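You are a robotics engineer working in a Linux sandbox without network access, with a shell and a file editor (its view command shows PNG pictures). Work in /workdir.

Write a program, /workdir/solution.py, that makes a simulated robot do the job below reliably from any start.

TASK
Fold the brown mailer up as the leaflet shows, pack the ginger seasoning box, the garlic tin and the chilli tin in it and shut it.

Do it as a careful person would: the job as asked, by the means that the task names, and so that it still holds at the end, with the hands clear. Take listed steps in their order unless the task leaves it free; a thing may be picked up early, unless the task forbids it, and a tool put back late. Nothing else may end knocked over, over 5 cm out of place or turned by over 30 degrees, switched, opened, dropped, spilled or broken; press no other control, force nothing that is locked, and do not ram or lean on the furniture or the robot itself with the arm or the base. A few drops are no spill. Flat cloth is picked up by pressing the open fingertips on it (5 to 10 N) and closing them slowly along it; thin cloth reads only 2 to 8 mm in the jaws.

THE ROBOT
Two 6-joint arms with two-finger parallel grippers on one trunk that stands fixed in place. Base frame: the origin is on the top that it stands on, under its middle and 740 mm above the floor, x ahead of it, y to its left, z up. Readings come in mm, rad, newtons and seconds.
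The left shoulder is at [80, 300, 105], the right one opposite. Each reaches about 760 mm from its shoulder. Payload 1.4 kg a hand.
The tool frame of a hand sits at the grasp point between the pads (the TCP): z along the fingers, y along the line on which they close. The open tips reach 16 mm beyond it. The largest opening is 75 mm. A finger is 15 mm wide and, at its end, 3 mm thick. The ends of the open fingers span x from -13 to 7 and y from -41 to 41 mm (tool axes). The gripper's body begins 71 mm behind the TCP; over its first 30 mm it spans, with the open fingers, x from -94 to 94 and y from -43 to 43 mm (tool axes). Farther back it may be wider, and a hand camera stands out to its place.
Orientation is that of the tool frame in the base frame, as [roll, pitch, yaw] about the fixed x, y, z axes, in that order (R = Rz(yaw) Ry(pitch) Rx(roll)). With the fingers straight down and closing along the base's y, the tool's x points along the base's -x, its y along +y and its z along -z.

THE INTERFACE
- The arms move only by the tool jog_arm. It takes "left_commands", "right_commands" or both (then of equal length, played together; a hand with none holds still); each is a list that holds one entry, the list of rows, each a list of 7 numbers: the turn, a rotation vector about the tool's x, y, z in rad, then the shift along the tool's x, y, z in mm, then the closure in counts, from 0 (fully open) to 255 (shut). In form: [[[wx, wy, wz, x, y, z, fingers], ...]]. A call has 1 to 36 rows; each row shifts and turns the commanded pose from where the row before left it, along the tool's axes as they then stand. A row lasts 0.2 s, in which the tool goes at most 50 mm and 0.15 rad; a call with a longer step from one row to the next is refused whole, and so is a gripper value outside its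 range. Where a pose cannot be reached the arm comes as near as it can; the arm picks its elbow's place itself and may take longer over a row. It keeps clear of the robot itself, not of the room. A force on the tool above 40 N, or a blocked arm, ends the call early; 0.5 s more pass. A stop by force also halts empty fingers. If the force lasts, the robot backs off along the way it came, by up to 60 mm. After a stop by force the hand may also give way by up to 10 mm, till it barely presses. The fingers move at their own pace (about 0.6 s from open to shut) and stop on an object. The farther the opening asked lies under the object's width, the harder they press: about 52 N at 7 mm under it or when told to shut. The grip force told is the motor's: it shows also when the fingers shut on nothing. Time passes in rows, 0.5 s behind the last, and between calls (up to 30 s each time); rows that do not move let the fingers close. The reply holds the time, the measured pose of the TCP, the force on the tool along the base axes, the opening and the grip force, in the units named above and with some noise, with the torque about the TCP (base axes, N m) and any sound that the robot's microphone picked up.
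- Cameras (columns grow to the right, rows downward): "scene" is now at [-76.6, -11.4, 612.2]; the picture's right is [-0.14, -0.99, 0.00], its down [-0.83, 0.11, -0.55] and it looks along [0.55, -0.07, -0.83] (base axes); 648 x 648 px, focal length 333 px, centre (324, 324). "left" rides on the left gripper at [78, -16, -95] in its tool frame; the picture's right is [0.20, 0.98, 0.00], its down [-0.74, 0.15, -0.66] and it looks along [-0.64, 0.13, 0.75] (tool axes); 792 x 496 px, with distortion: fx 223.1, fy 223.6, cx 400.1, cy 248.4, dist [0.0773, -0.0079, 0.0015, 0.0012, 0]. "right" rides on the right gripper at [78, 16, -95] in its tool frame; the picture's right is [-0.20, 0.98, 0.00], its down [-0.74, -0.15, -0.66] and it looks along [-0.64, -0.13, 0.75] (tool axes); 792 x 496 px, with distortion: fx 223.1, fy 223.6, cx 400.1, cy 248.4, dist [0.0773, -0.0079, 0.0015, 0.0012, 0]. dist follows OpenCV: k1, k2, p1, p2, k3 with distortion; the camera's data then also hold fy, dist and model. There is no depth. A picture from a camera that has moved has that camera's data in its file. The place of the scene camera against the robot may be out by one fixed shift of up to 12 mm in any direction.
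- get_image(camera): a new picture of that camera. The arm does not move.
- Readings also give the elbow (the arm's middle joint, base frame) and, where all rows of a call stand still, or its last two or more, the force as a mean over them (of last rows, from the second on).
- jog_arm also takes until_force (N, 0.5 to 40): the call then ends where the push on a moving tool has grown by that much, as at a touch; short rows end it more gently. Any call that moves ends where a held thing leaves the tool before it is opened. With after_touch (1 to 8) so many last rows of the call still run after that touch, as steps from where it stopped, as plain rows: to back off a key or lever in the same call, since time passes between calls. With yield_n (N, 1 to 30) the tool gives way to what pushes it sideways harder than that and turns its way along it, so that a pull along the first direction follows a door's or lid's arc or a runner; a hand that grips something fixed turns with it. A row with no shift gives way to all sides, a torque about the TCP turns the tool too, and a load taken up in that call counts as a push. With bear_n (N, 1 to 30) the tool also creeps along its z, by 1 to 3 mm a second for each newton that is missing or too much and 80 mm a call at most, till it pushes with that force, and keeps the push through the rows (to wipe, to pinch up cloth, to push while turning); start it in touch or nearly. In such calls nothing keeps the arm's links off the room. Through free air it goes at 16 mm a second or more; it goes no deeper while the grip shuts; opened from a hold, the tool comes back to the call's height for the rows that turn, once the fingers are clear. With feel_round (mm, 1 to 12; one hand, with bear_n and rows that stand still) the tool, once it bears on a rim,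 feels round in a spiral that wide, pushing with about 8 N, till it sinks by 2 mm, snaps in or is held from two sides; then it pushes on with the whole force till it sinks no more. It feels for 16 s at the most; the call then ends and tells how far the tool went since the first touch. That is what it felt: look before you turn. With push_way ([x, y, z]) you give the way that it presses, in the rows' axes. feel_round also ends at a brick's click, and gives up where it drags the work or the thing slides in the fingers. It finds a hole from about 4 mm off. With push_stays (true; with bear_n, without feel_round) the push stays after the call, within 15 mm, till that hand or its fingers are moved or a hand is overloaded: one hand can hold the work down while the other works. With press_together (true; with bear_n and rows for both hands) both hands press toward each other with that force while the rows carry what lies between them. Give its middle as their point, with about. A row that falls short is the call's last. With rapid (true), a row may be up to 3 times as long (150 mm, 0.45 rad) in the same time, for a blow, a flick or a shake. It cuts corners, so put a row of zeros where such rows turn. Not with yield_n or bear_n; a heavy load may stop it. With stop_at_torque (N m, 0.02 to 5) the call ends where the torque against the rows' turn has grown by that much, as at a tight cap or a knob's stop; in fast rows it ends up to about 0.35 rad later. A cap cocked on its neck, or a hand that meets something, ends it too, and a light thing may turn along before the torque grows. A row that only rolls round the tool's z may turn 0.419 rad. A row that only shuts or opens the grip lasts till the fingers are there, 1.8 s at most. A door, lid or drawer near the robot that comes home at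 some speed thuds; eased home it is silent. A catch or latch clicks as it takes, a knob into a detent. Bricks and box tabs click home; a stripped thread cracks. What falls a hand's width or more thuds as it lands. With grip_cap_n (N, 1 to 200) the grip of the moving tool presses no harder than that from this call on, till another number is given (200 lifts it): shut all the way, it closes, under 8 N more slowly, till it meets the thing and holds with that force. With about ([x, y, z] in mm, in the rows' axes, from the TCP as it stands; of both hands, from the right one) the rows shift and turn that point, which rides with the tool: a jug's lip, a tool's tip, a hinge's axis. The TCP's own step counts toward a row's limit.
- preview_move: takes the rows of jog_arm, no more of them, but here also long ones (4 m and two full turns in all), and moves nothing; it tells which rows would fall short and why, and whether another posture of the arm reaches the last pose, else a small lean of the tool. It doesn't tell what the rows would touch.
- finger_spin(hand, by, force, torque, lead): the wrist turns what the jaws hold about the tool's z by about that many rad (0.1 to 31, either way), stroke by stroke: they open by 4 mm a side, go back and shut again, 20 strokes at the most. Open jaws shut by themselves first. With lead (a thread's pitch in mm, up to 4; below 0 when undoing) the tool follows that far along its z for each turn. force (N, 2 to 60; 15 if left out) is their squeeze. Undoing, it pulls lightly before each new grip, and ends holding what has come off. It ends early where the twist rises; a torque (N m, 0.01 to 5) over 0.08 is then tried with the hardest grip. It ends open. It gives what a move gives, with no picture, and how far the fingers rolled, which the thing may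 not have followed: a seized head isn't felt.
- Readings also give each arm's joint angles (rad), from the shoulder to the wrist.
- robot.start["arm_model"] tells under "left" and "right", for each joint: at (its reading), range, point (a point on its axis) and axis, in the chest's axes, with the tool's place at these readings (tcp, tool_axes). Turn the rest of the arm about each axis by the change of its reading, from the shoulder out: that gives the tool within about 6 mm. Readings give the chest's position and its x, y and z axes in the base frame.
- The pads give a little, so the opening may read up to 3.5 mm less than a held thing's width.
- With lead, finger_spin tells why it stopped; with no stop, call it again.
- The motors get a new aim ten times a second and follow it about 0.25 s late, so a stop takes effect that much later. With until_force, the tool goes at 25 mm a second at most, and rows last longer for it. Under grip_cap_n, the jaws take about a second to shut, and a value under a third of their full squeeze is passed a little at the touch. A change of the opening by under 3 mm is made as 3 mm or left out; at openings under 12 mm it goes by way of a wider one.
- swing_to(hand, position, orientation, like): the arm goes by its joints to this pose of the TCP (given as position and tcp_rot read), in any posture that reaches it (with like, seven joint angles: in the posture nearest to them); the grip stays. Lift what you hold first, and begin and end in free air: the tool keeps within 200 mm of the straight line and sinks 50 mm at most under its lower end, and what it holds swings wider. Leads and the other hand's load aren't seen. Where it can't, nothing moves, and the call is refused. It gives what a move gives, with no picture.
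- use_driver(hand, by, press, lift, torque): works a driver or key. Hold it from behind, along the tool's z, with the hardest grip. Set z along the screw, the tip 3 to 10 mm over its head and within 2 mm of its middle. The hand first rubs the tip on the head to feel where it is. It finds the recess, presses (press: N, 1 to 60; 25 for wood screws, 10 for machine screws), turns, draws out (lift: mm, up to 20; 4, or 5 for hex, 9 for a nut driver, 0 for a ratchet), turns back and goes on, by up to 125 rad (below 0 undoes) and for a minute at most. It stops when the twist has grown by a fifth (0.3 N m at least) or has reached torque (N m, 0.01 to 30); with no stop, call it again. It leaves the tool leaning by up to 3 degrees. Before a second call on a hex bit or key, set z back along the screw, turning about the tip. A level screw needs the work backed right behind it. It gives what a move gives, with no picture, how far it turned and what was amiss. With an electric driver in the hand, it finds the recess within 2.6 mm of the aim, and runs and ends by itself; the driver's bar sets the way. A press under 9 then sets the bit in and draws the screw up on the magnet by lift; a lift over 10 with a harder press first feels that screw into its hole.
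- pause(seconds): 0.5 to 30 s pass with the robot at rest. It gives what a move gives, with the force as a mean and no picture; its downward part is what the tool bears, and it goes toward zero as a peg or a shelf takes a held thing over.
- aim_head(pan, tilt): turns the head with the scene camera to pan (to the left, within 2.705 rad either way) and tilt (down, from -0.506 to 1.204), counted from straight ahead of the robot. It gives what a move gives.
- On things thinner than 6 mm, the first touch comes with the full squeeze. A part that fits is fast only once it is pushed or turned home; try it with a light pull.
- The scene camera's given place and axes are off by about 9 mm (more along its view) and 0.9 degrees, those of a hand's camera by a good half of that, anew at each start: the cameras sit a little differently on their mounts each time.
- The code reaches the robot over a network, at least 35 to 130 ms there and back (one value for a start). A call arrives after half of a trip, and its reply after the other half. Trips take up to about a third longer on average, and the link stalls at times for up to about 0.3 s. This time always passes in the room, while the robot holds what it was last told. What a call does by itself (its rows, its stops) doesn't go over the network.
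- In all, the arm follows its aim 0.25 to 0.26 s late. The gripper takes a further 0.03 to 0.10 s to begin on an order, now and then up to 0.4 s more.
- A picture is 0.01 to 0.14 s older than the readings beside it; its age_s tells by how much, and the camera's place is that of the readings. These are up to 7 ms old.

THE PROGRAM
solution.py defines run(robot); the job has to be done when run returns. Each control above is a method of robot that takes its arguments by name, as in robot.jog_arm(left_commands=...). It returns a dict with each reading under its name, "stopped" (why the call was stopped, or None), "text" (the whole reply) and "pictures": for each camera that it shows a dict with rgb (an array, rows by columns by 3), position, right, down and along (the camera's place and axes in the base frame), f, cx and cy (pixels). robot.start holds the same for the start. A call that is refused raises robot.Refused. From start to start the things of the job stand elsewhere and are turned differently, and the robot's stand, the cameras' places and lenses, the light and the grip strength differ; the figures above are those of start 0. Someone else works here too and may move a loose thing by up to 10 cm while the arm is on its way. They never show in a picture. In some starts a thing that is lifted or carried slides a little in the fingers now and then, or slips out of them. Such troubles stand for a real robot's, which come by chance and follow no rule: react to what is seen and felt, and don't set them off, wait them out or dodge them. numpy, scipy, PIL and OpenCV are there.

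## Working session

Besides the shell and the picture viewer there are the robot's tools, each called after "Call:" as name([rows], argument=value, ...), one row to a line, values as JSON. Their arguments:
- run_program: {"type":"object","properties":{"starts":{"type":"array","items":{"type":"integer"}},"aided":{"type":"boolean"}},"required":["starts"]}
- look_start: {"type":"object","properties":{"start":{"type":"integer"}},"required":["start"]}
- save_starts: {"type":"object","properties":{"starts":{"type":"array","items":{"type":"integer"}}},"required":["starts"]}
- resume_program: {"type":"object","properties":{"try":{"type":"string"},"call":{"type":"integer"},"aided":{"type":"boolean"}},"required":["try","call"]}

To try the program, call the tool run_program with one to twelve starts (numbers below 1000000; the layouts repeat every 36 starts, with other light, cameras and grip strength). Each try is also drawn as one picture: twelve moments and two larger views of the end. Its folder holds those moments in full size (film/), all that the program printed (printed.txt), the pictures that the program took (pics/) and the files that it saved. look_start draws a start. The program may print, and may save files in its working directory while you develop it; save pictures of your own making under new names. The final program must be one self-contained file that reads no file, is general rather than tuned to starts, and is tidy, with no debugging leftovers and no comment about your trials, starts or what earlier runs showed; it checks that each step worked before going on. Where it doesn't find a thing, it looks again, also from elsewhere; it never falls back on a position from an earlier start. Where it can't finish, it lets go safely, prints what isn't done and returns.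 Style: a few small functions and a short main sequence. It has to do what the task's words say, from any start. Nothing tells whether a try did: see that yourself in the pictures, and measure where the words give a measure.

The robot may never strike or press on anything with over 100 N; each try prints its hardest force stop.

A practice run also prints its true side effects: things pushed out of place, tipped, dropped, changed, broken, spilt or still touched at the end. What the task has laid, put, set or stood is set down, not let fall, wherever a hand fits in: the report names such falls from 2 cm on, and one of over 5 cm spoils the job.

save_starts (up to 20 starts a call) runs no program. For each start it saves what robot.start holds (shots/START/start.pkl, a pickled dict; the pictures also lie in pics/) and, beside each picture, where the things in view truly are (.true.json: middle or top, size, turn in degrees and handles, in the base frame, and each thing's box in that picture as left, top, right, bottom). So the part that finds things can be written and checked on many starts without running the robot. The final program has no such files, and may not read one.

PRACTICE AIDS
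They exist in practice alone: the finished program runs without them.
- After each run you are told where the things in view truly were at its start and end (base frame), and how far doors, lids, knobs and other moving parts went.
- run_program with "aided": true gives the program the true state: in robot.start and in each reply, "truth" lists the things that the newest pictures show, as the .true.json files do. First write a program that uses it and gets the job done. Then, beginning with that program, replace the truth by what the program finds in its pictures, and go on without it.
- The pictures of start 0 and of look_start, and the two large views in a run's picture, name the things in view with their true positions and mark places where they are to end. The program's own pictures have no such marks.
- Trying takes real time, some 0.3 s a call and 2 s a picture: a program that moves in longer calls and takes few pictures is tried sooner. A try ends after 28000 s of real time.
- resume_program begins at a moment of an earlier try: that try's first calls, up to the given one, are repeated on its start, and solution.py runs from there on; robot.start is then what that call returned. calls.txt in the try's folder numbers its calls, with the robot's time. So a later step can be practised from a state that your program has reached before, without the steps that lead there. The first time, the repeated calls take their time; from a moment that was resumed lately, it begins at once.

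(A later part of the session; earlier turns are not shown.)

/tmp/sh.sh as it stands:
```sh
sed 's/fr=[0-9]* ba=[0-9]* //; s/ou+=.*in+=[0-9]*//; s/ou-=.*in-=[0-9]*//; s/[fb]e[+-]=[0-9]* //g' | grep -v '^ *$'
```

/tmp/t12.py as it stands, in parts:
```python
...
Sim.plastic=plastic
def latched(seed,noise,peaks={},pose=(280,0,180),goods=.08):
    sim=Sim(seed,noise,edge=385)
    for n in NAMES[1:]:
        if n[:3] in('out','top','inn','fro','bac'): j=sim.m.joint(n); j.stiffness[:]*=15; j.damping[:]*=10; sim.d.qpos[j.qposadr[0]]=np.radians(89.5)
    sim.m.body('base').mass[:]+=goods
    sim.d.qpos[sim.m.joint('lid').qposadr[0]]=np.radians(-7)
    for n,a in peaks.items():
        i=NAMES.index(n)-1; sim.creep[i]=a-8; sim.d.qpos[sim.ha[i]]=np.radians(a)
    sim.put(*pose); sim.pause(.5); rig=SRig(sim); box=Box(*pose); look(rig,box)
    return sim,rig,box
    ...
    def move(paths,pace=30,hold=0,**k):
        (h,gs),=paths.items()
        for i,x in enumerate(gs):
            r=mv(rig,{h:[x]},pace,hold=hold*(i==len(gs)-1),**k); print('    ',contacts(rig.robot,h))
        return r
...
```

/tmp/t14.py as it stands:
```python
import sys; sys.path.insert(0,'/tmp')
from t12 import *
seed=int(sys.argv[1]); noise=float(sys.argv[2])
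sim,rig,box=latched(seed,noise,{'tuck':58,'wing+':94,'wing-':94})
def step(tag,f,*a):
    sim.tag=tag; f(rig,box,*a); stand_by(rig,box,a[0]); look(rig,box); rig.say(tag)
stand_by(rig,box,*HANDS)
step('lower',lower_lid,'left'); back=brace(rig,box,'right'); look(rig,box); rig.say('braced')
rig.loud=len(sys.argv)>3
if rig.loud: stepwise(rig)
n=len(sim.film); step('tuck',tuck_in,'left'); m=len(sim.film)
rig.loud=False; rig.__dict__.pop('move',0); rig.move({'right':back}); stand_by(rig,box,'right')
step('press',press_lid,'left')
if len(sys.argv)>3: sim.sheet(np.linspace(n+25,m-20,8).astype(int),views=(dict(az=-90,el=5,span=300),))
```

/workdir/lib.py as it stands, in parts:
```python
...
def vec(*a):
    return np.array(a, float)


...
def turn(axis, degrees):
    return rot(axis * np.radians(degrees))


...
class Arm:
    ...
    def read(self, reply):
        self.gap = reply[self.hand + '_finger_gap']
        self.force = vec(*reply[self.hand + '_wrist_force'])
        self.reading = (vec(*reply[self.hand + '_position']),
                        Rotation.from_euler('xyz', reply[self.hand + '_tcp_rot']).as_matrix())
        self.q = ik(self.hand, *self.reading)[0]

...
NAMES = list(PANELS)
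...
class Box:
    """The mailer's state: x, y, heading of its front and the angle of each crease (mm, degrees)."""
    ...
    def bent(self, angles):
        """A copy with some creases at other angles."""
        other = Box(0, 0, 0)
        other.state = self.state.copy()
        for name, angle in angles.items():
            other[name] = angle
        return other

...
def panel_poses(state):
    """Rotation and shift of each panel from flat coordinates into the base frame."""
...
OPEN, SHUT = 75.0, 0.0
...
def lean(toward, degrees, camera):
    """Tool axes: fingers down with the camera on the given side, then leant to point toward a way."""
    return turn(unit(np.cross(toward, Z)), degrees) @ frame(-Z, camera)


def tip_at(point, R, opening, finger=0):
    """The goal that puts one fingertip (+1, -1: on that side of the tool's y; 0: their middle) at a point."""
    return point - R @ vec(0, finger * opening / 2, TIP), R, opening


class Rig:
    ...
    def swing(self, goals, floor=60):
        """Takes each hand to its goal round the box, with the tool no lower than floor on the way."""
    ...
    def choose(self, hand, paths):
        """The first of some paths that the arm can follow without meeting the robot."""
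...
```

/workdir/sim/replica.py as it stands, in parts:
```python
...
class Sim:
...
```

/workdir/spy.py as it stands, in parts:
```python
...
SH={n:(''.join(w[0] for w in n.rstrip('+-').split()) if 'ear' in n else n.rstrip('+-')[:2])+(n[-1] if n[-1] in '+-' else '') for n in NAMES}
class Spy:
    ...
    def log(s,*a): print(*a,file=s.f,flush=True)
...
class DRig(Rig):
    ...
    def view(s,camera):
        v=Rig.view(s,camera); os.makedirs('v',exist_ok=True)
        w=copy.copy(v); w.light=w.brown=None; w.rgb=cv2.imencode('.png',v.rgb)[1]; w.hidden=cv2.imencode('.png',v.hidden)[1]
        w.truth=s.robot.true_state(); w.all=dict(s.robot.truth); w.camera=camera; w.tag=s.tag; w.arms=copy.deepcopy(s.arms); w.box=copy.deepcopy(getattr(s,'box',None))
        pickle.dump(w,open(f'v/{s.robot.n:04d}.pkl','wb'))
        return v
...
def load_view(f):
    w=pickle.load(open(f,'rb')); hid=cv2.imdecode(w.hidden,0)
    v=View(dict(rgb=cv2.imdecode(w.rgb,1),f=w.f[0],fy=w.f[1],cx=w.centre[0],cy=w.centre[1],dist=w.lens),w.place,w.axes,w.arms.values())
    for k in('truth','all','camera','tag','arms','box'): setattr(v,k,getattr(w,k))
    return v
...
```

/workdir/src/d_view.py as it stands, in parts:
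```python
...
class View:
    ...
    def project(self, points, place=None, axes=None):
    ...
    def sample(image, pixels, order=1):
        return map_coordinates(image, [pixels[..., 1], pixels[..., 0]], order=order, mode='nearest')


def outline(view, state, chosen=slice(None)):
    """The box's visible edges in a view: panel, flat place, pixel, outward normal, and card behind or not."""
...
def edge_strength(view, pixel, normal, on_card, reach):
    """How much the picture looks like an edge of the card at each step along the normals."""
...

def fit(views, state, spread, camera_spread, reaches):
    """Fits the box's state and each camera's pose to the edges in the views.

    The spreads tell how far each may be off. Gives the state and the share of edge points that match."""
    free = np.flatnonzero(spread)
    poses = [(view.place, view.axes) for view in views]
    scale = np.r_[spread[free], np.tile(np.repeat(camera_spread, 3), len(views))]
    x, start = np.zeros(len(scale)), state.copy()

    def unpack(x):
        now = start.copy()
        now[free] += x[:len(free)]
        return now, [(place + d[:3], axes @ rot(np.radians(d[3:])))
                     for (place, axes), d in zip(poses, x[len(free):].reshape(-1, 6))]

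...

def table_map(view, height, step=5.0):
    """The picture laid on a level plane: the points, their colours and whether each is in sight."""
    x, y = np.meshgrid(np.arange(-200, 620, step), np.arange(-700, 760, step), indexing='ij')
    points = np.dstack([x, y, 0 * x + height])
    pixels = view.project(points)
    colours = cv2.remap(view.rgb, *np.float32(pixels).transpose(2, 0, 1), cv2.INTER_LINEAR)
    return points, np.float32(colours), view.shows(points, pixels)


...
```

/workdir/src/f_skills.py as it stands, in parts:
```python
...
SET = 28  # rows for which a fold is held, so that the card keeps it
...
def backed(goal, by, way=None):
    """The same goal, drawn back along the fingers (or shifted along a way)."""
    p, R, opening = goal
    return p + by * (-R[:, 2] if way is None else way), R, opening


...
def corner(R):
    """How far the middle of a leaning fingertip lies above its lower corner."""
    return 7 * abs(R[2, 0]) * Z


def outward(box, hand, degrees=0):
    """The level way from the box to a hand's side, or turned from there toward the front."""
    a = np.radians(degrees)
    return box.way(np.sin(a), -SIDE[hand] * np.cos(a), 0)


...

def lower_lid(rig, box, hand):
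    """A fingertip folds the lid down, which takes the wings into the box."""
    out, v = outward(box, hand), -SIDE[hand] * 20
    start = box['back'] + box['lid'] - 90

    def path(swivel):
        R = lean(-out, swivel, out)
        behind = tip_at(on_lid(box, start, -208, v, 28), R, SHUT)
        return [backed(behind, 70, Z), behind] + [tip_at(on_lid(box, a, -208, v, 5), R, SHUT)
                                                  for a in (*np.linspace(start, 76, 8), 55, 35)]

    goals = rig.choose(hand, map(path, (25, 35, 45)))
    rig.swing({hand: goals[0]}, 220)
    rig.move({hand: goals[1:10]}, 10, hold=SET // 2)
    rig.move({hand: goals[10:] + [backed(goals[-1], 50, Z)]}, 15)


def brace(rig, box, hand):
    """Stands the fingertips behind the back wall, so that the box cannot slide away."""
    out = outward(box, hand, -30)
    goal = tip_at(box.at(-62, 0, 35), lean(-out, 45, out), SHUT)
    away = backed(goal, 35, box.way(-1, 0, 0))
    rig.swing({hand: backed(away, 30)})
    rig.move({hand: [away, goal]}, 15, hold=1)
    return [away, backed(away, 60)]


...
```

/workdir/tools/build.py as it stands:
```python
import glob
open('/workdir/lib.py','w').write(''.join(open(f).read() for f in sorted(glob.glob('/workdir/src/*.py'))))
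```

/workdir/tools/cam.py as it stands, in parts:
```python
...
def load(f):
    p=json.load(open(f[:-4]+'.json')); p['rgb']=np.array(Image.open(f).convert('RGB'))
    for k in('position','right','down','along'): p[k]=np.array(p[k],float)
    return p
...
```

```bash
cd /workdir; cat > tools/l2.sh <<'EOF'
#!/bin/bash
sed 's/ fe[+-][=?][-0-9]*//g; s/ be[+-][=?][-0-9]*//g; s/ \(ou\|to\|in\)[+-][=?]\(8[7-9]\|9[0-2]\)\b//g; s/ fr[=?]\(8[89]\|90\)//; s/ ba[=?]\(8[89]\|90\)//' /workdir/runs/$(printf %03d $((10#$1)))_start${2:-*}/log.txt | cut -c1-180
EOF
chmod +x tools/l2.sh; tools/l2.sh 45 | grep -v ' pick \| put \| grip ' | tail -n +7
```

```text
#273 roll R(277,-81,36) e(2,7,1) F(-1,0,2) g32  | T(284,10,2)184 li?-9 to+=99 in+=46 wi-?-12
#274 roll R(277,-86,26) e(0,7,3) F(-2,-2,7) g15  | T(284,9,2)184 li?-9 to+=77 in+=94 wi-?-12
#275 roll R(320,-85,27) e(-4,7,-2) F(-2,3,1) g17  | T(285,8,2)183 li?-9 to+=77 in+=93 wi-?-12
#276 roll R(322,-91,26) e(-2,2,-1) F(-5,2,12) g8  | T(287,6,2)182 fr=87 ba=86 li?-9 to+=71 in+=109 wi-?-12
#277 roll R(322,-91,27) e(-2,2,0) F(-5,0,7) g9  | T(287,6,2)182 ba=87 li?-9 to+=71 in+=109 wi-?-12
   TEXT ['heard: click, click']
#278 roll R(326,-91,17) e(13,11,13) F(-4,0,15) g9  | T(289,6,2)183 li?-9 to+=81 in+=99 wi-?-12
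#279 roll R(325,-91,15) e(12,11,11) F(1,1,12) g16  | T(288,5,2)183 li?-9 in+=93 wi-?-12
#280 roll R(324,-94,29) e(0,-1,0) F(1,0,-1) g16  | T(287,4,3)182 t2 li?-9 wi-?-12
#281 roll R(304,-90,105) e(3,3,1) F(1,0,-1) g30  | T(287,4,3)182 t2 li=-8 wi-?-12
#282 roll R(243,-267,156) e(1,0,1) F(0,0,-1) g75  | T(287,4,3)182 t2 li=-8 wi-=-12
#284 t=624 clicks 2 | T(287,4,3)182 t2 li=-8 wi-=-12
#285 roll L(231,48,131) e(2,-3,1) F(1,0,-1) g40  | T(288,3,2)183 li=-8 wi-=-12
#286 roll L(250,270,155) e(0,0,0) F(-1,0,-2) g75  | T(288,3,2)183 li?-8 wi-=-12
#288 t=630 MARK latched | T(288,3,2)183 li=-8 wi-=-12
#312 t=663 ginger True True [([287.0, 4.0, 12.0], 4.0, 0)] | T(289,3,2)183 li=-8 wi-=-12
#337 t=702 garlic True True [([292.0, -51.0, 12.0], -95.0, 0)] | T(289,3,2)183 li=-10 wi-=-12
#362 t=739 chilli True True [([286.0, 54.0, 12.0], -113.0, 0)] | T(289,3,2)183 li=-10 wi-=-12
#362 t=739 MARK packed | T(289,3,2)183 li=-10 wi-=-12
#370 tuck L(358,120,210) e(1,0,-1) F(-1,-1,-1) g50  | T(273,-7,2)180 li=-10 wi-=-12
#371 tuck L(354,49,198) e(-1,-1,0) F(2,1,1) g2  | T(273,-7,2)180 li=-8 tu=-2 wi-=-12
#373 tuck L(345,49,163) e(-2,-1,2) F(-1,0,2) g2  | T(274,-8,2)179 li=-16 tu=121 wi-=-12
#374 tuck L(320,119,194) e(4,0,3) F(0,-1,-2) g40  | T(274,-8,2)179 li=-8 tu=71 wi-=-12
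#375 tuck L(242,258,154) e(0,-1,0) F(-1,0,-2) g75  | T(274,-8,2)179 li=-8 tu=71 wi-?-12
#379 wing L(370,167,110) e(-1,0,-1) F(0,-1,1) g0  | T(274,-8,2)179 li=-8 tu?71 wi-=-12
#381 wing L(340,41,114) e(3,1,-2) F(0,7,-2) g13  | T(279,-12,2)176 t1 ba=91 li=-8 tu=72 wi-=163
#382 wing L(316,148,118) e(2,0,-2) F(-2,-1,0) g68  | T(277,-11,2)177 ba=91 li=-6 tu?72 wi-=96
#383 wing L(242,257,154) e(0,-2,0) F(0,1,-1) g75  | T(277,-11,2)177 ba=91 li=-6 tu=63 wi-?96
#386 wing R(222,-60,129) e(3,2,-1) F(-1,0,-1) g40  | T(277,-11,2)177 ba=91 li=-6 tu=63 wi-=96
#387 wing R(242,-281,155) e(0,0,1) F(-1,0,-3) g74  | T(277,-11,2)177 ba?91 li=-6 tu=63 wi-=96
#389 t=805 MARK wingleft | T(277,-11,2)177 ba?91 li=-6 tu=63 wi-=96
#397 wing R(366,-167,113) e(1,-2,0) F(-1,0,0) g0  | T(272,13,2)180 ba=91 li=-6 tu?63 wi-=96
#399 wing R(333,-40,113) e(3,-3,-3) F(-1,-5,-2) g13  | T(277,18,2)183 ba=91 li=-2 tu=64 wi+=164 wi-?96
#400 wing R(311,-146,118) e(4,-1,0) F(-1,0,-1) g68  | T(276,17,2)183 ba=91 li=-4 tu?64 wi+=94 wi-=96
#401 wing R(243,-257,156) e(1,-1,1) F(1,0,0) g75  | T(276,17,2)183 ba=91 li=-4 tu=60 wi+?94 wi-=96
#404 wing L(220,60,130) e(2,-4,0) F(-2,2,-2) g40  | T(276,17,2)183 ba=91 li=-4 tu=60 wi+=94 wi-=96
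#405 wing L(243,282,154) e(1,-2,0) F(-2,1,-2) g75  | T(276,17,2)183 ba?91 li=-4 tu=60 wi+=94 wi-=96
#407 t=841 MARK wingright | T(276,17,2)183 ba?91 li=-4 tu=60 wi+=94 wi-=96
#409 lower L(365,40,221) e(0,-1,0) F(-2,1,-2) g0  | T(276,17,2)183 ba=91 li=-4 tu=60 wi+=94 wi-=96
#411 lower L(246,32,94) e(-1,-2,2) F(1,0,2) g0  | T(192,-1,2)204 ba=91 li=9 tu=69 wi+=94 wi-=96
#412 lower L(289,33,191) e(3,-3,0) F(-1,0,-1) g0  | T(191,-1,2)205 ba=91 li=2 tu=69 wi+=94 wi-=96
#413 lower L(242,283,155) e(0,-1,1) F(0,0,0) g75  | T(191,-1,2)205 ba?91 li=2 tu=69 wi+=94 wi-=96
#415 t=858 MARK lowered | T(191,-1,2)205 ba?91 li=2 tu=69 wi+=94 wi-=96
```

```bash
cd /workdir; python3 - <<'EOF'
s=open('src/f_skills.py').read()
a=s.index("def lower_lid"); b=s.index("def brace")
s=s[:a]+'''def lower_lid(rig, box, hand):
    """A fingertip bears straight down on the tuck flap, which folds the lid and takes the wings into the box."""
    out, start = outward(box, hand), box['back'] + box['lid'] - 90

    def path(swivel):
        R = lean(-out, swivel, out)

        def at(angle, clear=0):
            tuck = box['tuck'] + np.interp(angle - start, (0, 15), (0, 10))
            state = box.bent({'lid': angle + 90 - box['back'], 'tuck': tuck})
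            return tip_at(state.at(-262, 0, -clear, 'tuck') + corner(R) / 2, R, SHUT)

        return [backed(at(start), 20, Z), *map(at, np.linspace(start, 73, 9)), at(55), at(38), backed(at(36), 50, Z)]

    goals = rig.choose(hand, map(path, (20, 30, 40)))
    rig.swing({hand: goals[0]}, 215)
    rig.move({hand: goals[1:10]}, 10, hold=SET)
    rig.move({hand: goals[10:]}, 15)


'''+s[b:]
open('src/f_skills.py','w').write(s)
s=open('/tmp/t12.py').read()
s=s.replace("goods=.08","goods=.03").replace("Sim(seed,noise,edge=385)","Sim(seed,noise,edge=385,table=.4)")
open('/tmp/t12.py','w').write(s)
EOF
python3 tools/build.py; sed -i "s/^step('lower'/rig.loud=len(sys.argv)>3\nif rig.loud: stepwise(rig)\nstep('lower'/; s/^rig.loud=len(sys.argv)>3\$/rig.loud=False/" /tmp/t14.py; sed -i '0,/rig.loud=False/s//rig.loud=len(sys.argv)>3/' /tmp/t14.py; (python3 /tmp/t14.py 0 0 1 2>&1| sh /tmp/sh.sh | head -24) & (for i in 1 2; do python3 /tmp/t14.py $i 1 2>&1| sh /tmp/sh.sh; done > /tmp/r.txt); wait; cat /tmp/r.txt
```

```text
30 lower L(328,0,218) e(1,0,0) F(0,0,0) g0  | (280,0,180) li=-7 tu=58  wi+=94  wi-=94 
35 lower L(328,0,198) e(0,0,0) F(0,0,0) g0  | (280,0,180) li=-6 tu=58  wi+=94  wi-=94 
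41 lower L(303,-1,192) e(0,-1,1) F(0,0,1) g0  | (280,0,180) li=5 tu=60  wi+=94  wi-=94 
     tuck/tipa:(-261,-3)t(4,-2,16)N1
47 lower L(281,-1,182) e(0,-1,1) F(0,0,1) g0  | (280,0,180) li=15 tu=62  wi+=94  wi-=94 
     tuck/tipa:(-261,-3)t(4,-2,16)N1
53 lower L(262,-1,170) e(0,-1,1) F(0,0,1) g0  | (280,0,180) li=25 tu=62  wi+=94  wi-=94 
     tuck/tipa:(-261,-3)t(4,-2,16)N1
59 lower L(245,-1,156) e(0,-1,1) F(0,0,1) g0  | (280,0,180) li=35 tu=62  wi+=94  wi-=94 
     tuck/tipb:(-257,-3)t(4,2,16)N1
65 lower L(231,-1,138) e(-1,-1,1) F(0,0,1) g0  | (280,0,180) li=45 tu=62  wi+=94  wi-=94 
     tuck/tipb:(-257,-3)t(4,2,16)N1
71 lower L(219,-1,119) e(-1,-1,1) F(-1,0,1) g0  | (280,0,180) li=55 tu=62  wi+=94  wi-=94 
     tuck/tipb:(-257,-3)t(4,2,16)N1
77 lower L(212,-1,98) e(-2,-1,1) F(-1,0,1) g0  | (280,0,180) li=65 tu=62  wi+=94  wi-=94 
     tuck/tipb:(-257,-3)t(4,2,16)N1
111 lower L(209,-1,75) e(-1,-1,0) F(-1,0,1) g0  | (282,0,180) li=74 tu=62  wi+=94  wi-=94 
     tuck/tipb:(-258,-3)t(4,2,16)N1
117 lower L(219,-1,114) e(0,-1,0) F(0,0,0) g0  | (286,0,180) li=56 tu=61  wi+=94  wi-=94 
123 lower L(238,0,146) e(0,0,0) F(0,0,0) g0  | (287,0,180) li=44 tu=59  wi+=94  wi-=94 
130 lower L(241,0,199) e(0,0,0) F(0,0,0) g0  | (287,0,180) li=44 tu=59  wi+=94  wi-=94 
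144 lower L(242,268,154) e(0,0,0) F(0,0,0) g74  | (287,0,180) li=44 tu=59  wi+=94  wi-=94 
144 lower | (287,0,180) li=44 tu=59  wi+=94  wi-=94 
162 lower R(394,-19,56) e(0,0,0) F(0,0,0) g0  | (287,0,180) li=44 tu=58  wi+=94  wi-=94 
117 lower | (287,0,180) li=41 tu=59  wi+=94  wi-=94 
144 braced | (287,0,180) li=41 tu=59  wi+=94  wi-=94 
211 tuck | (287,0,180) li=67 tu=103  wi+=94  wi-=94 
348 press | (288,1,181) li=93 tu=88  wi+=94  wi-=94 
120 lower | (289,0,180) li=44 tu=58  wi+=94  wi-=94 
147 braced | (288,0,180) li=43 tu=58  wi+=94  wi-=94 
214 tuck | (288,1,180) li=65 tu=103  wi+=94  wi-=94 
351 press | (289,1,180) li=92 tu=89  wi+=94  wi-=94 
```

```bash
cd /workdir; cat tools/v.py; for r in 021 042 045; do echo $r; ls runs/${r}_start20/v | tr '\n' ' '; echo; done; python3 tools/v.py -n 2 -o t 42_20:192,214 45_20:384,406 2>&1 | tail -3
```

```text
"""v.py [-c x0 y0 x1 y1] [-k scale] [-n cols] [-o t|b|n overlay] run_start:call ..."""
import sys,os,glob; sys.path.insert(0,'/workdir'); os.makedirs('/tmp/x',exist_ok=True); os.chdir('/tmp/x')
from spy import *
from PIL import Image
a=sys.argv[1:]; crop=None; k=1; cols=2; ov='n'; ims=[]; gamma=1
while a:
    x=a.pop(0)
    if x=='-c': crop=[int(a.pop(0)) for _ in range(4)]
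    elif x=='-k': k=float(a.pop(0))
    elif x=='-n': cols=int(a.pop(0))
    elif x=='-o': ov=a.pop(0)
    elif x=='-g': gamma=float(a.pop(0))
    else:
        r,cs=x.split(':'); n,s=r.split('_'); d=glob.glob(f'/workdir/runs/{int(n):03d}_start{s}')+glob.glob(f'/workdir/runs/{int(n):03d}_start{s}_*')
        for c in cs.split(','):
            v=load_view(f'{d[0]}/v/{int(c):04d}.pkl'); v.rgb=(255*(v.rgb/255)**gamma).astype(np.uint8); st={'n':None,'t':v.truth,'b':v.box.state if v.box else None}[ov]
            if ov=='t' and v.box: st=np.r_[v.box.state[:3],st[3:]]
            im=draw(v,st,k)
            if ov!='n':
                for arm in v.arms.values():
                    p,R=arm.pose()
                    for sg in(1,-1):
                        for xx in(7,-7):
                            m=(v.project(p+R@vec(xx,sg*arm.gap/2,16))+.5)*k-.5
                            if abs(m).max()<3000: cv2.circle(im,tuple(m.round().astype(int).tolist()),2,(0,255,0) if xx>0 else (0,255,255),-1)
            if crop: im=im[int(crop[1]*k):int(crop[3]*k),int(crop[0]*k):int(crop[2]*k)]
            im=np.ascontiguousarray(im); cv2.putText(im,f'{s}:{c}',(4,16),0,.55,(255,255,0),1); ims.append(im)
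H=max(i.shape[0] for i in ims); W=max(i.shape[1] for i in ims); ims=[np.pad(i,((0,H-i.shape[0]),(0,W-i.shape[1]),(0,0))) for i in ims]
while len(ims)%cols: ims.append(ims[0]*0)
Image.fromarray(np.vstack([np.hstack(ims[i:i+cols]) for i in range(0,len(ims),cols)])).save('/workdir/out/a.png')
021
0094.pkl 0102.pkl 0110.pkl 0118.pkl 0129.pkl 0137.pkl 0145.pkl 0146.pkl 0147.pkl 0164.pkl 0165.pkl 0166.pkl 0176.pkl 0177.pkl 0178.pkl 0182.pkl 0186.pkl 0193.pkl 0199.pkl 0203.pkl 0210.pkl 0211.pkl 0212.pkl 0217.pkl 0227.pkl 
042
0146.pkl 0165.pkl 0166.pkl 0168.pkl 0169.pkl 0174.pkl 0181.pkl 0182.pkl 0189.pkl 0190.pkl 0193.pkl 0194.pkl 0199.pkl 0206.pkl 0207.pkl 0214.pkl 0215.pkl 0221.pkl 0222.pkl 0224.pkl 0234.pkl 0235.pkl 0242.pkl 0243.pkl 0246.pkl 0247.pkl 0252.pkl 0262.pkl 0263.pkl 0272.pkl 0273.pkl 0276.pkl 0277.pkl 
045
0256.pkl 0259.pkl 0260.pkl 0266.pkl 0283.pkl 0284.pkl 0287.pkl 0288.pkl 0290.pkl 0293.pkl 0309.pkl 0311.pkl 0312.pkl 0314.pkl 0317.pkl 0334.pkl 0336.pkl 0337.pkl 0339.pkl 0342.pkl 0359.pkl 0361.pkl 0362.pkl 0368.pkl 0376.pkl 0377.pkl 0384.pkl 0385.pkl 0388.pkl 0389.pkl 0395.pkl 0402.pkl 0403.pkl 0406.pkl 0407.pkl 0414.pkl 0415.pkl 
    w=pickle.load(open(f,'rb')); hid=cv2.imdecode(w.hidden,0)
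                  ~~~~^^^^^^^^
FileNotFoundError: [Errno 2] No such file or directory: '/workdir/runs/042_start20/v/0192.pkl'
```

```bash
cd /workdir; python3 tools/v.py -n 2 -o t 42_20:181,214 45_20:376,384 2>&1 | tail -3; cp out/a.png out/b.png; python3 tools/v.py -n 3 -k 2 -c 210 170 440 400 -o t 42_20:166,182,215 45_20:288,377,407 | tail -3
```

```text
(no output)
```

View /workdir/out/b.png

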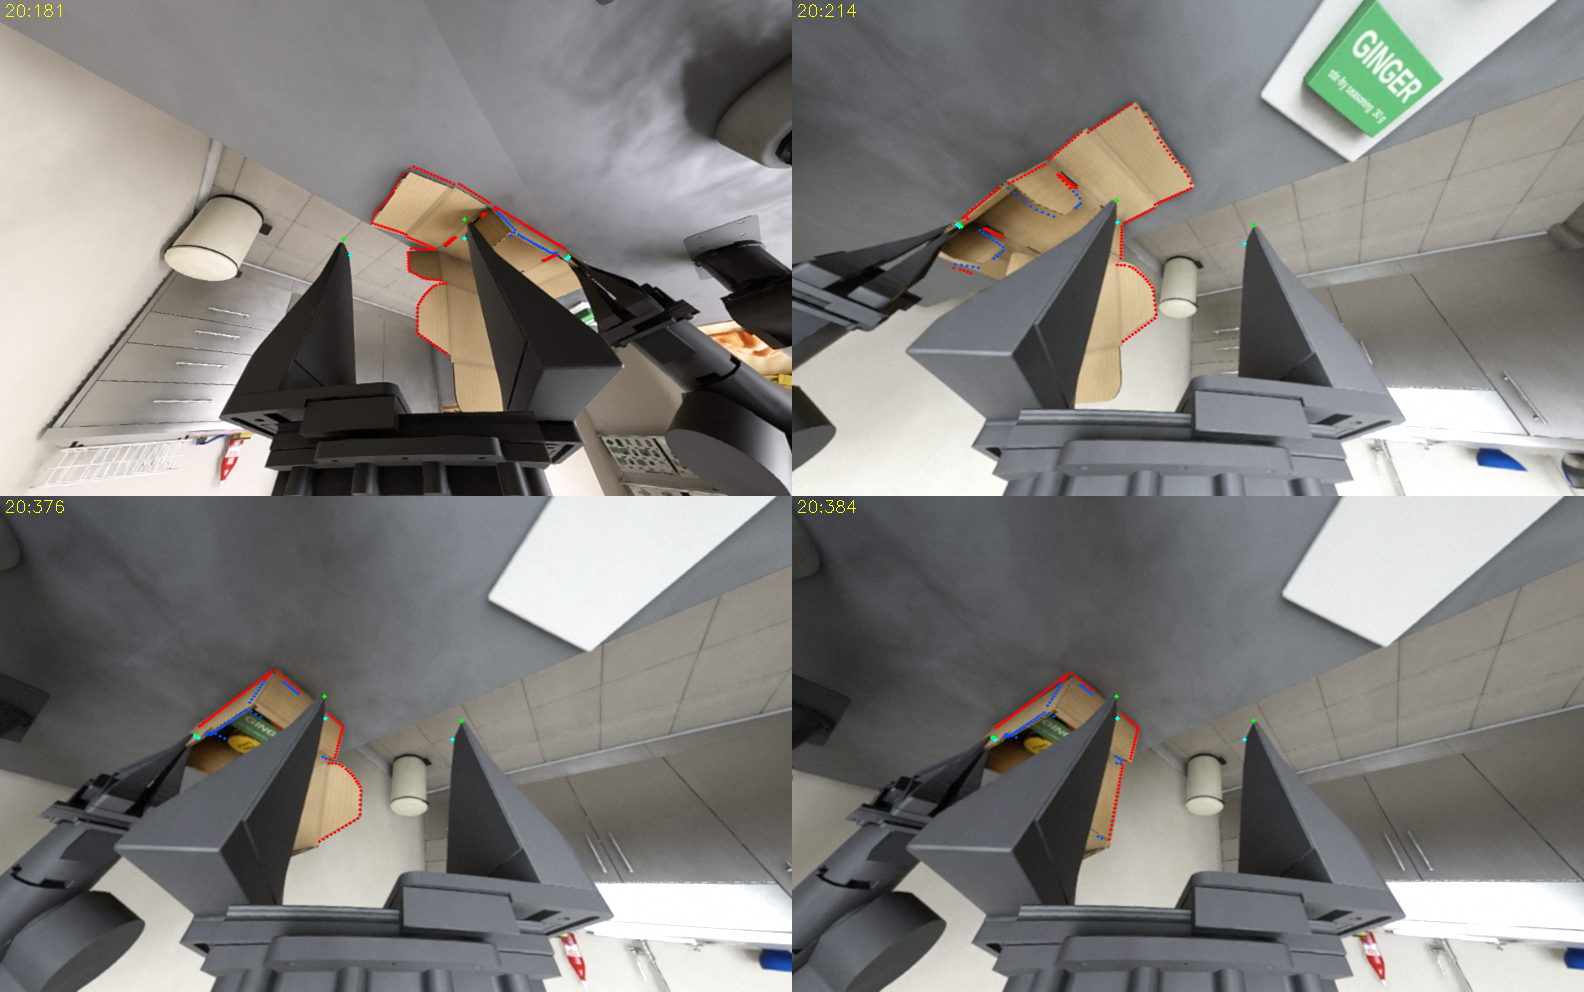

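View /workdir/out/a.png

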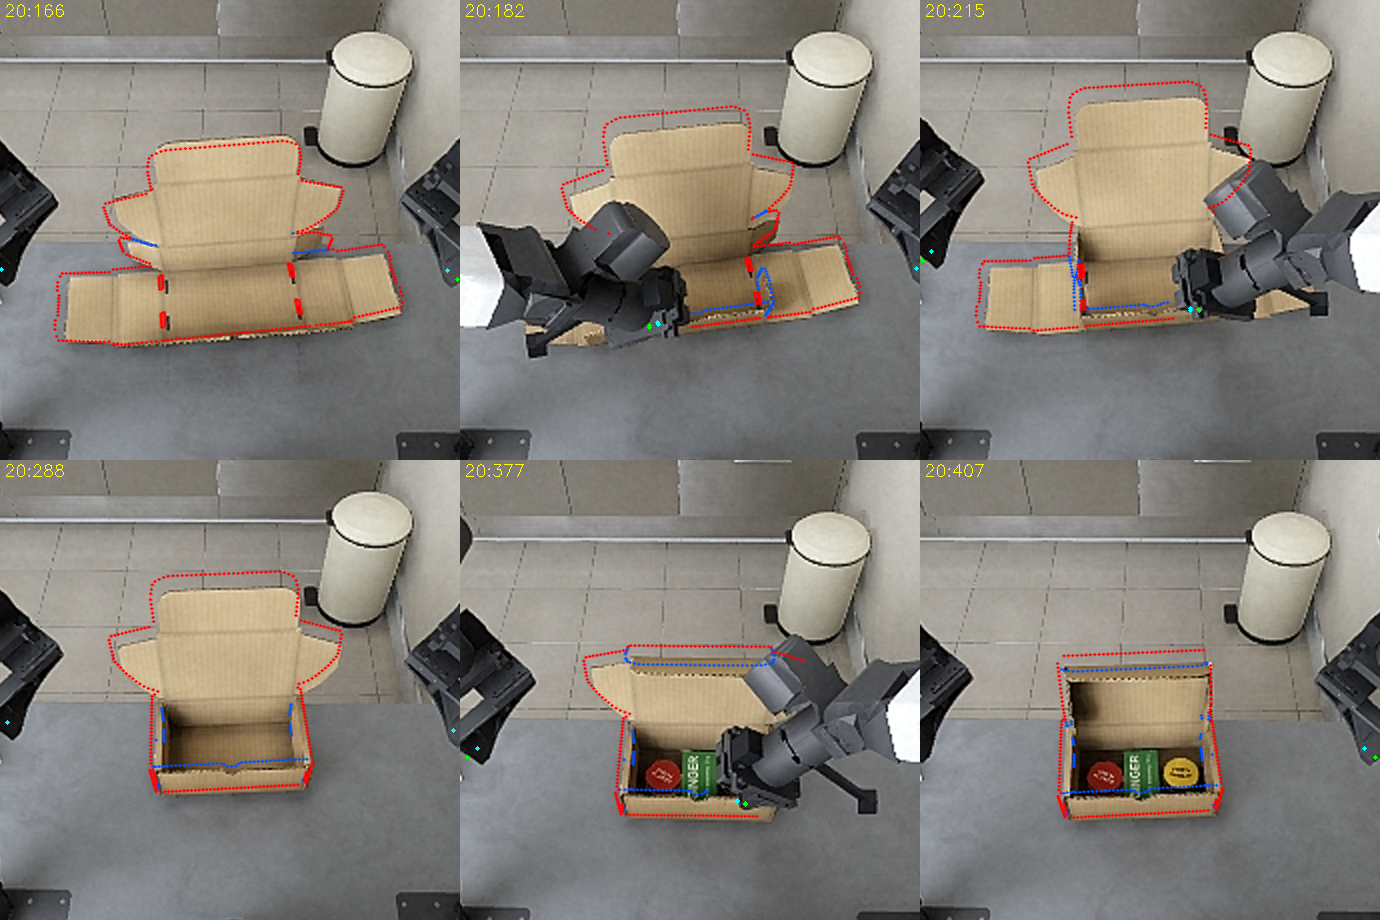

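```bash
cd /workdir; python3 - <<'EOF'
s=open('src/d_view.py').read()
a=s.index("def table_map")
s=s[:a]+'''def search_place(view, state, shift, swivel):
    """Slides and turns the box's silhouette to where it best parts brown from what is not brown."""
    panel, flat, _, normal, on_card = outline(view, state)
    (Rs, ts), middle, across = panel_poses(state), vec(*state[:2], 0), (1.5 + shift / 50) * normal[~on_card]
    points = (np.einsum('nij,nj->ni', Rs[panel], flat) + ts[panel] - middle)[~on_card]
    steps = np.linspace(-shift, shift, 2 * int(1.5 * shift ** 0.5) + 1)
    offsets, found = np.array([(x, y, 0) for x in steps for y in steps]), []
    for angle in np.linspace(-swivel, swivel, 11):
        at = view.project(points @ turn(Z, angle).T + middle + offsets[:, None])
        step = (view.sample(view.brown, at - across) - view.sample(view.brown, at + across)).clip(-0.3, 0.5)
        score = (step * (view.sample(view.hidden, at, 0) == 0)).sum(1)
        found.append((score.max(), *offsets[score.argmax(), :2], angle))
    return state + np.r_[max(found)[1:], np.zeros(16)]


def edge_score(views, state):
    """How well the box's edges, in a state, lie on edges in the views."""
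    strengths = [edge_strength(view, *outline(view, state)[2:], 1)[1].max(1) for view in views]
    return (np.concatenate(strengths).clip(0, 0.35) - 0.17).sum()


def measure(views, box, doubts, shift=25):
    """The box's state in the views (the scene first), and the share of its edges that are found.

    The doubts give the range of angles in which a crease is sought afresh; all others are taken as near."""
    spread = np.r_[15, 15, 5, np.full(16, 2.5)]
    spread[[2 + NAMES.index(name) for name in doubts]] = 10
    cameras = [(0.3, 0.05)] + [(1, 0.25)] * (len(views) - 1)
    box = box.bent({})
    for reaches in ((6, 4), (3, 2.5)):
        if reaches[0] > 3:
            box.state = search_place(views[0], box.state, shift, 5 + shift / 4)
        for name, (low, high) in doubts.items():
            angles, expected = np.arange(low, high + 1, 3), box[name]
            box[name] = max(angles, key=lambda a: edge_score(views, box.bent({name: a}).state) - abs(a - expected) / 300)
        box.state, share, _ = fit(views, box.state, spread, cameras, reaches)
    return box.state, share


'''+s[a:]
s=s.replace("scale = np.r_[spread[free], np.tile(np.repeat(camera_spread, 3), len(views))]","scale = np.r_[spread[free], np.repeat(camera_spreads, 3)]")
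s=s.replace("def fit(views, state, spread, camera_spread, reaches)","def fit(views, state, spread, camera_spreads, reaches)")
open('src/d_view.py','w').write(s)
EOF
python3 tools/build.py; cat > /tmp/vb.py <<'EOF'
import sys,os,glob,time; sys.path.insert(0,'/workdir'); os.makedirs('/tmp/x',exist_ok=True); os.chdir('/tmp/x')
from spy import *
import spy
def lv(r,c):
    f=f'/workdir/runs/{r:03d}_start20/v/{c:04d}.pkl'
    return load_view(f)
d,_,_=pickle.load(open('/workdir/runs/042_start20/mark_back.pkl','rb')); off=d['off']; print(off)
def truth(v): t=v.truth.copy(); t[:3]+=off; t[2]%=360; return t
v=lv(42,146); print(v.camera,v.place,v.axes[2]); p0,A0=v.place,v.axes
st,sh,n=fit([v],truth(v),np.zeros(19),(9,.9),(10,6,4,3)); print(sh,n,v.place-p0,np.degrees(log(A0@v.axes.T)))
shift,C=v.place-p0,v.axes@A0.T
def scene(r,c):
    v=lv(r,c); assert v.camera=='scene',c; v.place=v.place+shift; v.axes=C@v.axes; return v
if __name__=='__main__':
  rng=np.random.default_rng(0)
  cases=[(42,166,165,{'back':(60,110)}),(42,174,None,{}),(42,182,181,{'front ear+':(0,120)}),(42,190,189,{'back ear+':(0,120),'back':(55,95)}),(42,194,193,{'front':(60,95)}),(42,207,206,{'front ear-':(0,120)}),(42,215,214,{'back ear-':(0,120),'back':(55,95)}),(42,222,221,{'back':(60,100)}),
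   (45,288,287,{}),(45,362,361,{}),(45,377,376,{'tuck':(0,120)}),(45,385,384,{'wing-':(0,120)}),(45,403,402,{'wing+':(0,120)}),(45,407,406,{}),(45,415,414,{'lid':(-10,90)})]
  for r,c,h,doubts in cases:
    for use in (0,1)[:1+bool(h)]:
        vs=[scene(r,c)]+([lv(r,h)] if use else []); t=truth(vs[0]); b=Box(0,0,0); b.state=t+rng.normal(0,np.r_[8,8,2.5,np.ones(16)*2])
        for n in doubts: b[n]+=rng.normal(0,6)
        t0=time.time(); st,sh=measure(vs,b,doubts); e=st-t
        print(r,c,use,f'sh{sh:.2f} {time.time()-t0:.1f}s',np.round(e[:3],1),' '.join(f'{SH[n]}{t[2+i]:.0f}{e[2+i]:+.0f}'+'*'*(n in doubts) for i,n in enumerate(NAMES) if i and (abs(e[2+i])>3.5 or n in doubts or n in('front','back','lid'))))
EOF
python3 /tmp/vb.py
```

```text
[ 1.  -1.5  0.6]
scene [-81.7   0.3 606.4] [ 0.5  0.  -0.9]
0.9942857142857143 348 [-5.4  0.4 21.6] [ 0.2 -0.3 -0.5]
42 166 0 sh0.94 0.5s [ 1.4 -0.3 -0.7] fr61-1 ba99-7* li-6-0
42 166 1 sh0.91 0.5s [ 0.8  0.3 -1. ] fr61+0 ba99-8* li-6+0
42 174 0 sh0.88 0.2s [ 0.5  0.9 -0.6] fr77-1 ba89+1 li-6-1
42 182 0 sh0.97 0.5s [0.2 0.2 0.2] fr77+0 ba88-0 li-7+1 fe+89-1* to+-0-4 ou-0+4
42 182 1 sh0.89 0.8s [ 0.7  0.7 -0. ] fr77-2 ba88+1 li-7-1 fe+89-2*
42 190 0 sh0.95 0.5s [0.5 0.  0. ] fr77-0 ba78+0* li-7+2 be+83+3*
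42 190 1 sh0.90 1.6s [ 0.1  0.8 -0.2] fr77-1 ba78+1* li-7-0 be+83-2* wi--6-4
42 194 0 sh0.98 0.5s [ 0.2 -0.  -0.3] fr64-1* ba80+2 li-7-2 wi--6-4
42 194 1 sh0.92 0.7s [ 0.5  0.3 -0.6] fr64-1* ba80+1 li-7+0
42 207 0 sh0.91 0.7s [ 0.8 -0.6 -0.4] fr78-1 ba80+1 li-7-1 ou+0-4 fe-90-7*
42 207 1 sh0.89 1.3s [-0.3 -0.3 -0.8] fr78+0 ba80-0 li-7+0 to+-0+4 fe-90-4*
42 215 0 sh0.85 0.9s [0.7 0.1 0.4] fr78-1 ba74+1* li-7+1 be-84+7* in-11-4
42 215 1 sh0.83 1.5s [-0.3  0.8 -0.2] fr78+0 ba74-1* li-7+2 be-84+9* in-11+4
42 222 0 sh0.89 0.3s [ 1.4 -0.5 -0.7] fr78-1 ba92+2* li-6-2 fe+89+6
42 222 1 sh0.85 0.7s [ 0.   0.  -1.2] fr78+0 ba92+1* li-6-1
45 288 0 sh0.96 0.2s [ 1.2  0.  -0.2] fr89-3 ba89+0 li-8+0
45 288 1 sh0.93 0.4s [ 0.5  1.9 -1. ] fr89+0 ba89+1 li-8-0
45 362 0 sh0.92 0.2s [ 1.1  1.4 -0.7] fr89-1 ba89+0 li-10+1 fe+90+6
45 362 1 sh0.92 0.2s [ 0.4  1.6 -1. ] fr89+0 ba89+0 li-10+0 fe-90+6
45 377 0 sh0.84 0.4s [ 1.5  2.9 -0.3] fr90-2 ba89+1 li-8-1 tu71-3* in-90+5
45 377 1 sh0.90 0.9s [ 0.6  1.6 -0.7] fr90+0 ba89+3 li-8-3 tu71-1* be-90-7
45 385 0 sh0.85 0.4s [1.2 3.8 0.3] fr90+0 ba91-1 li-6+3 in+92+4 to-90+4 wi-96+6*
45 385 1 sh0.87 0.9s [ 0.6  2.9 -0.3] fr90+1 ba91+1 li-6-0 wi-96+3*
45 403 0 sh0.83 0.6s [ 1.3  2.2 -0.4] fr90-1 ba91+1 li-4+0 in+92-4 wi+94-1*
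45 403 1 sh0.87 0.9s [ 0.8 -1.1 -0.7] fr90-0 ba91+2 li-4-1 tu60-5 wi+94+8* to-89-4
45 407 0 sh0.87 0.2s [ 0.7  3.1 -0.4] fr90-1 ba91-0 li-4+2 in-90+6
45 407 1 sh0.84 0.3s [ 0.1  3.3 -0.9] fr90+0 ba91+1 li-4-0 be+90+4 to-89+4
45 415 0 sh0.93 0.6s [ 0.9  0.5 -0.4] fr90-0 ba91+1 li2-0*
45 415 1 sh0.88 0.7s [ 0.4  0.8 -0.8] fr90+0 ba91-1 li2+2* to-89-4
```

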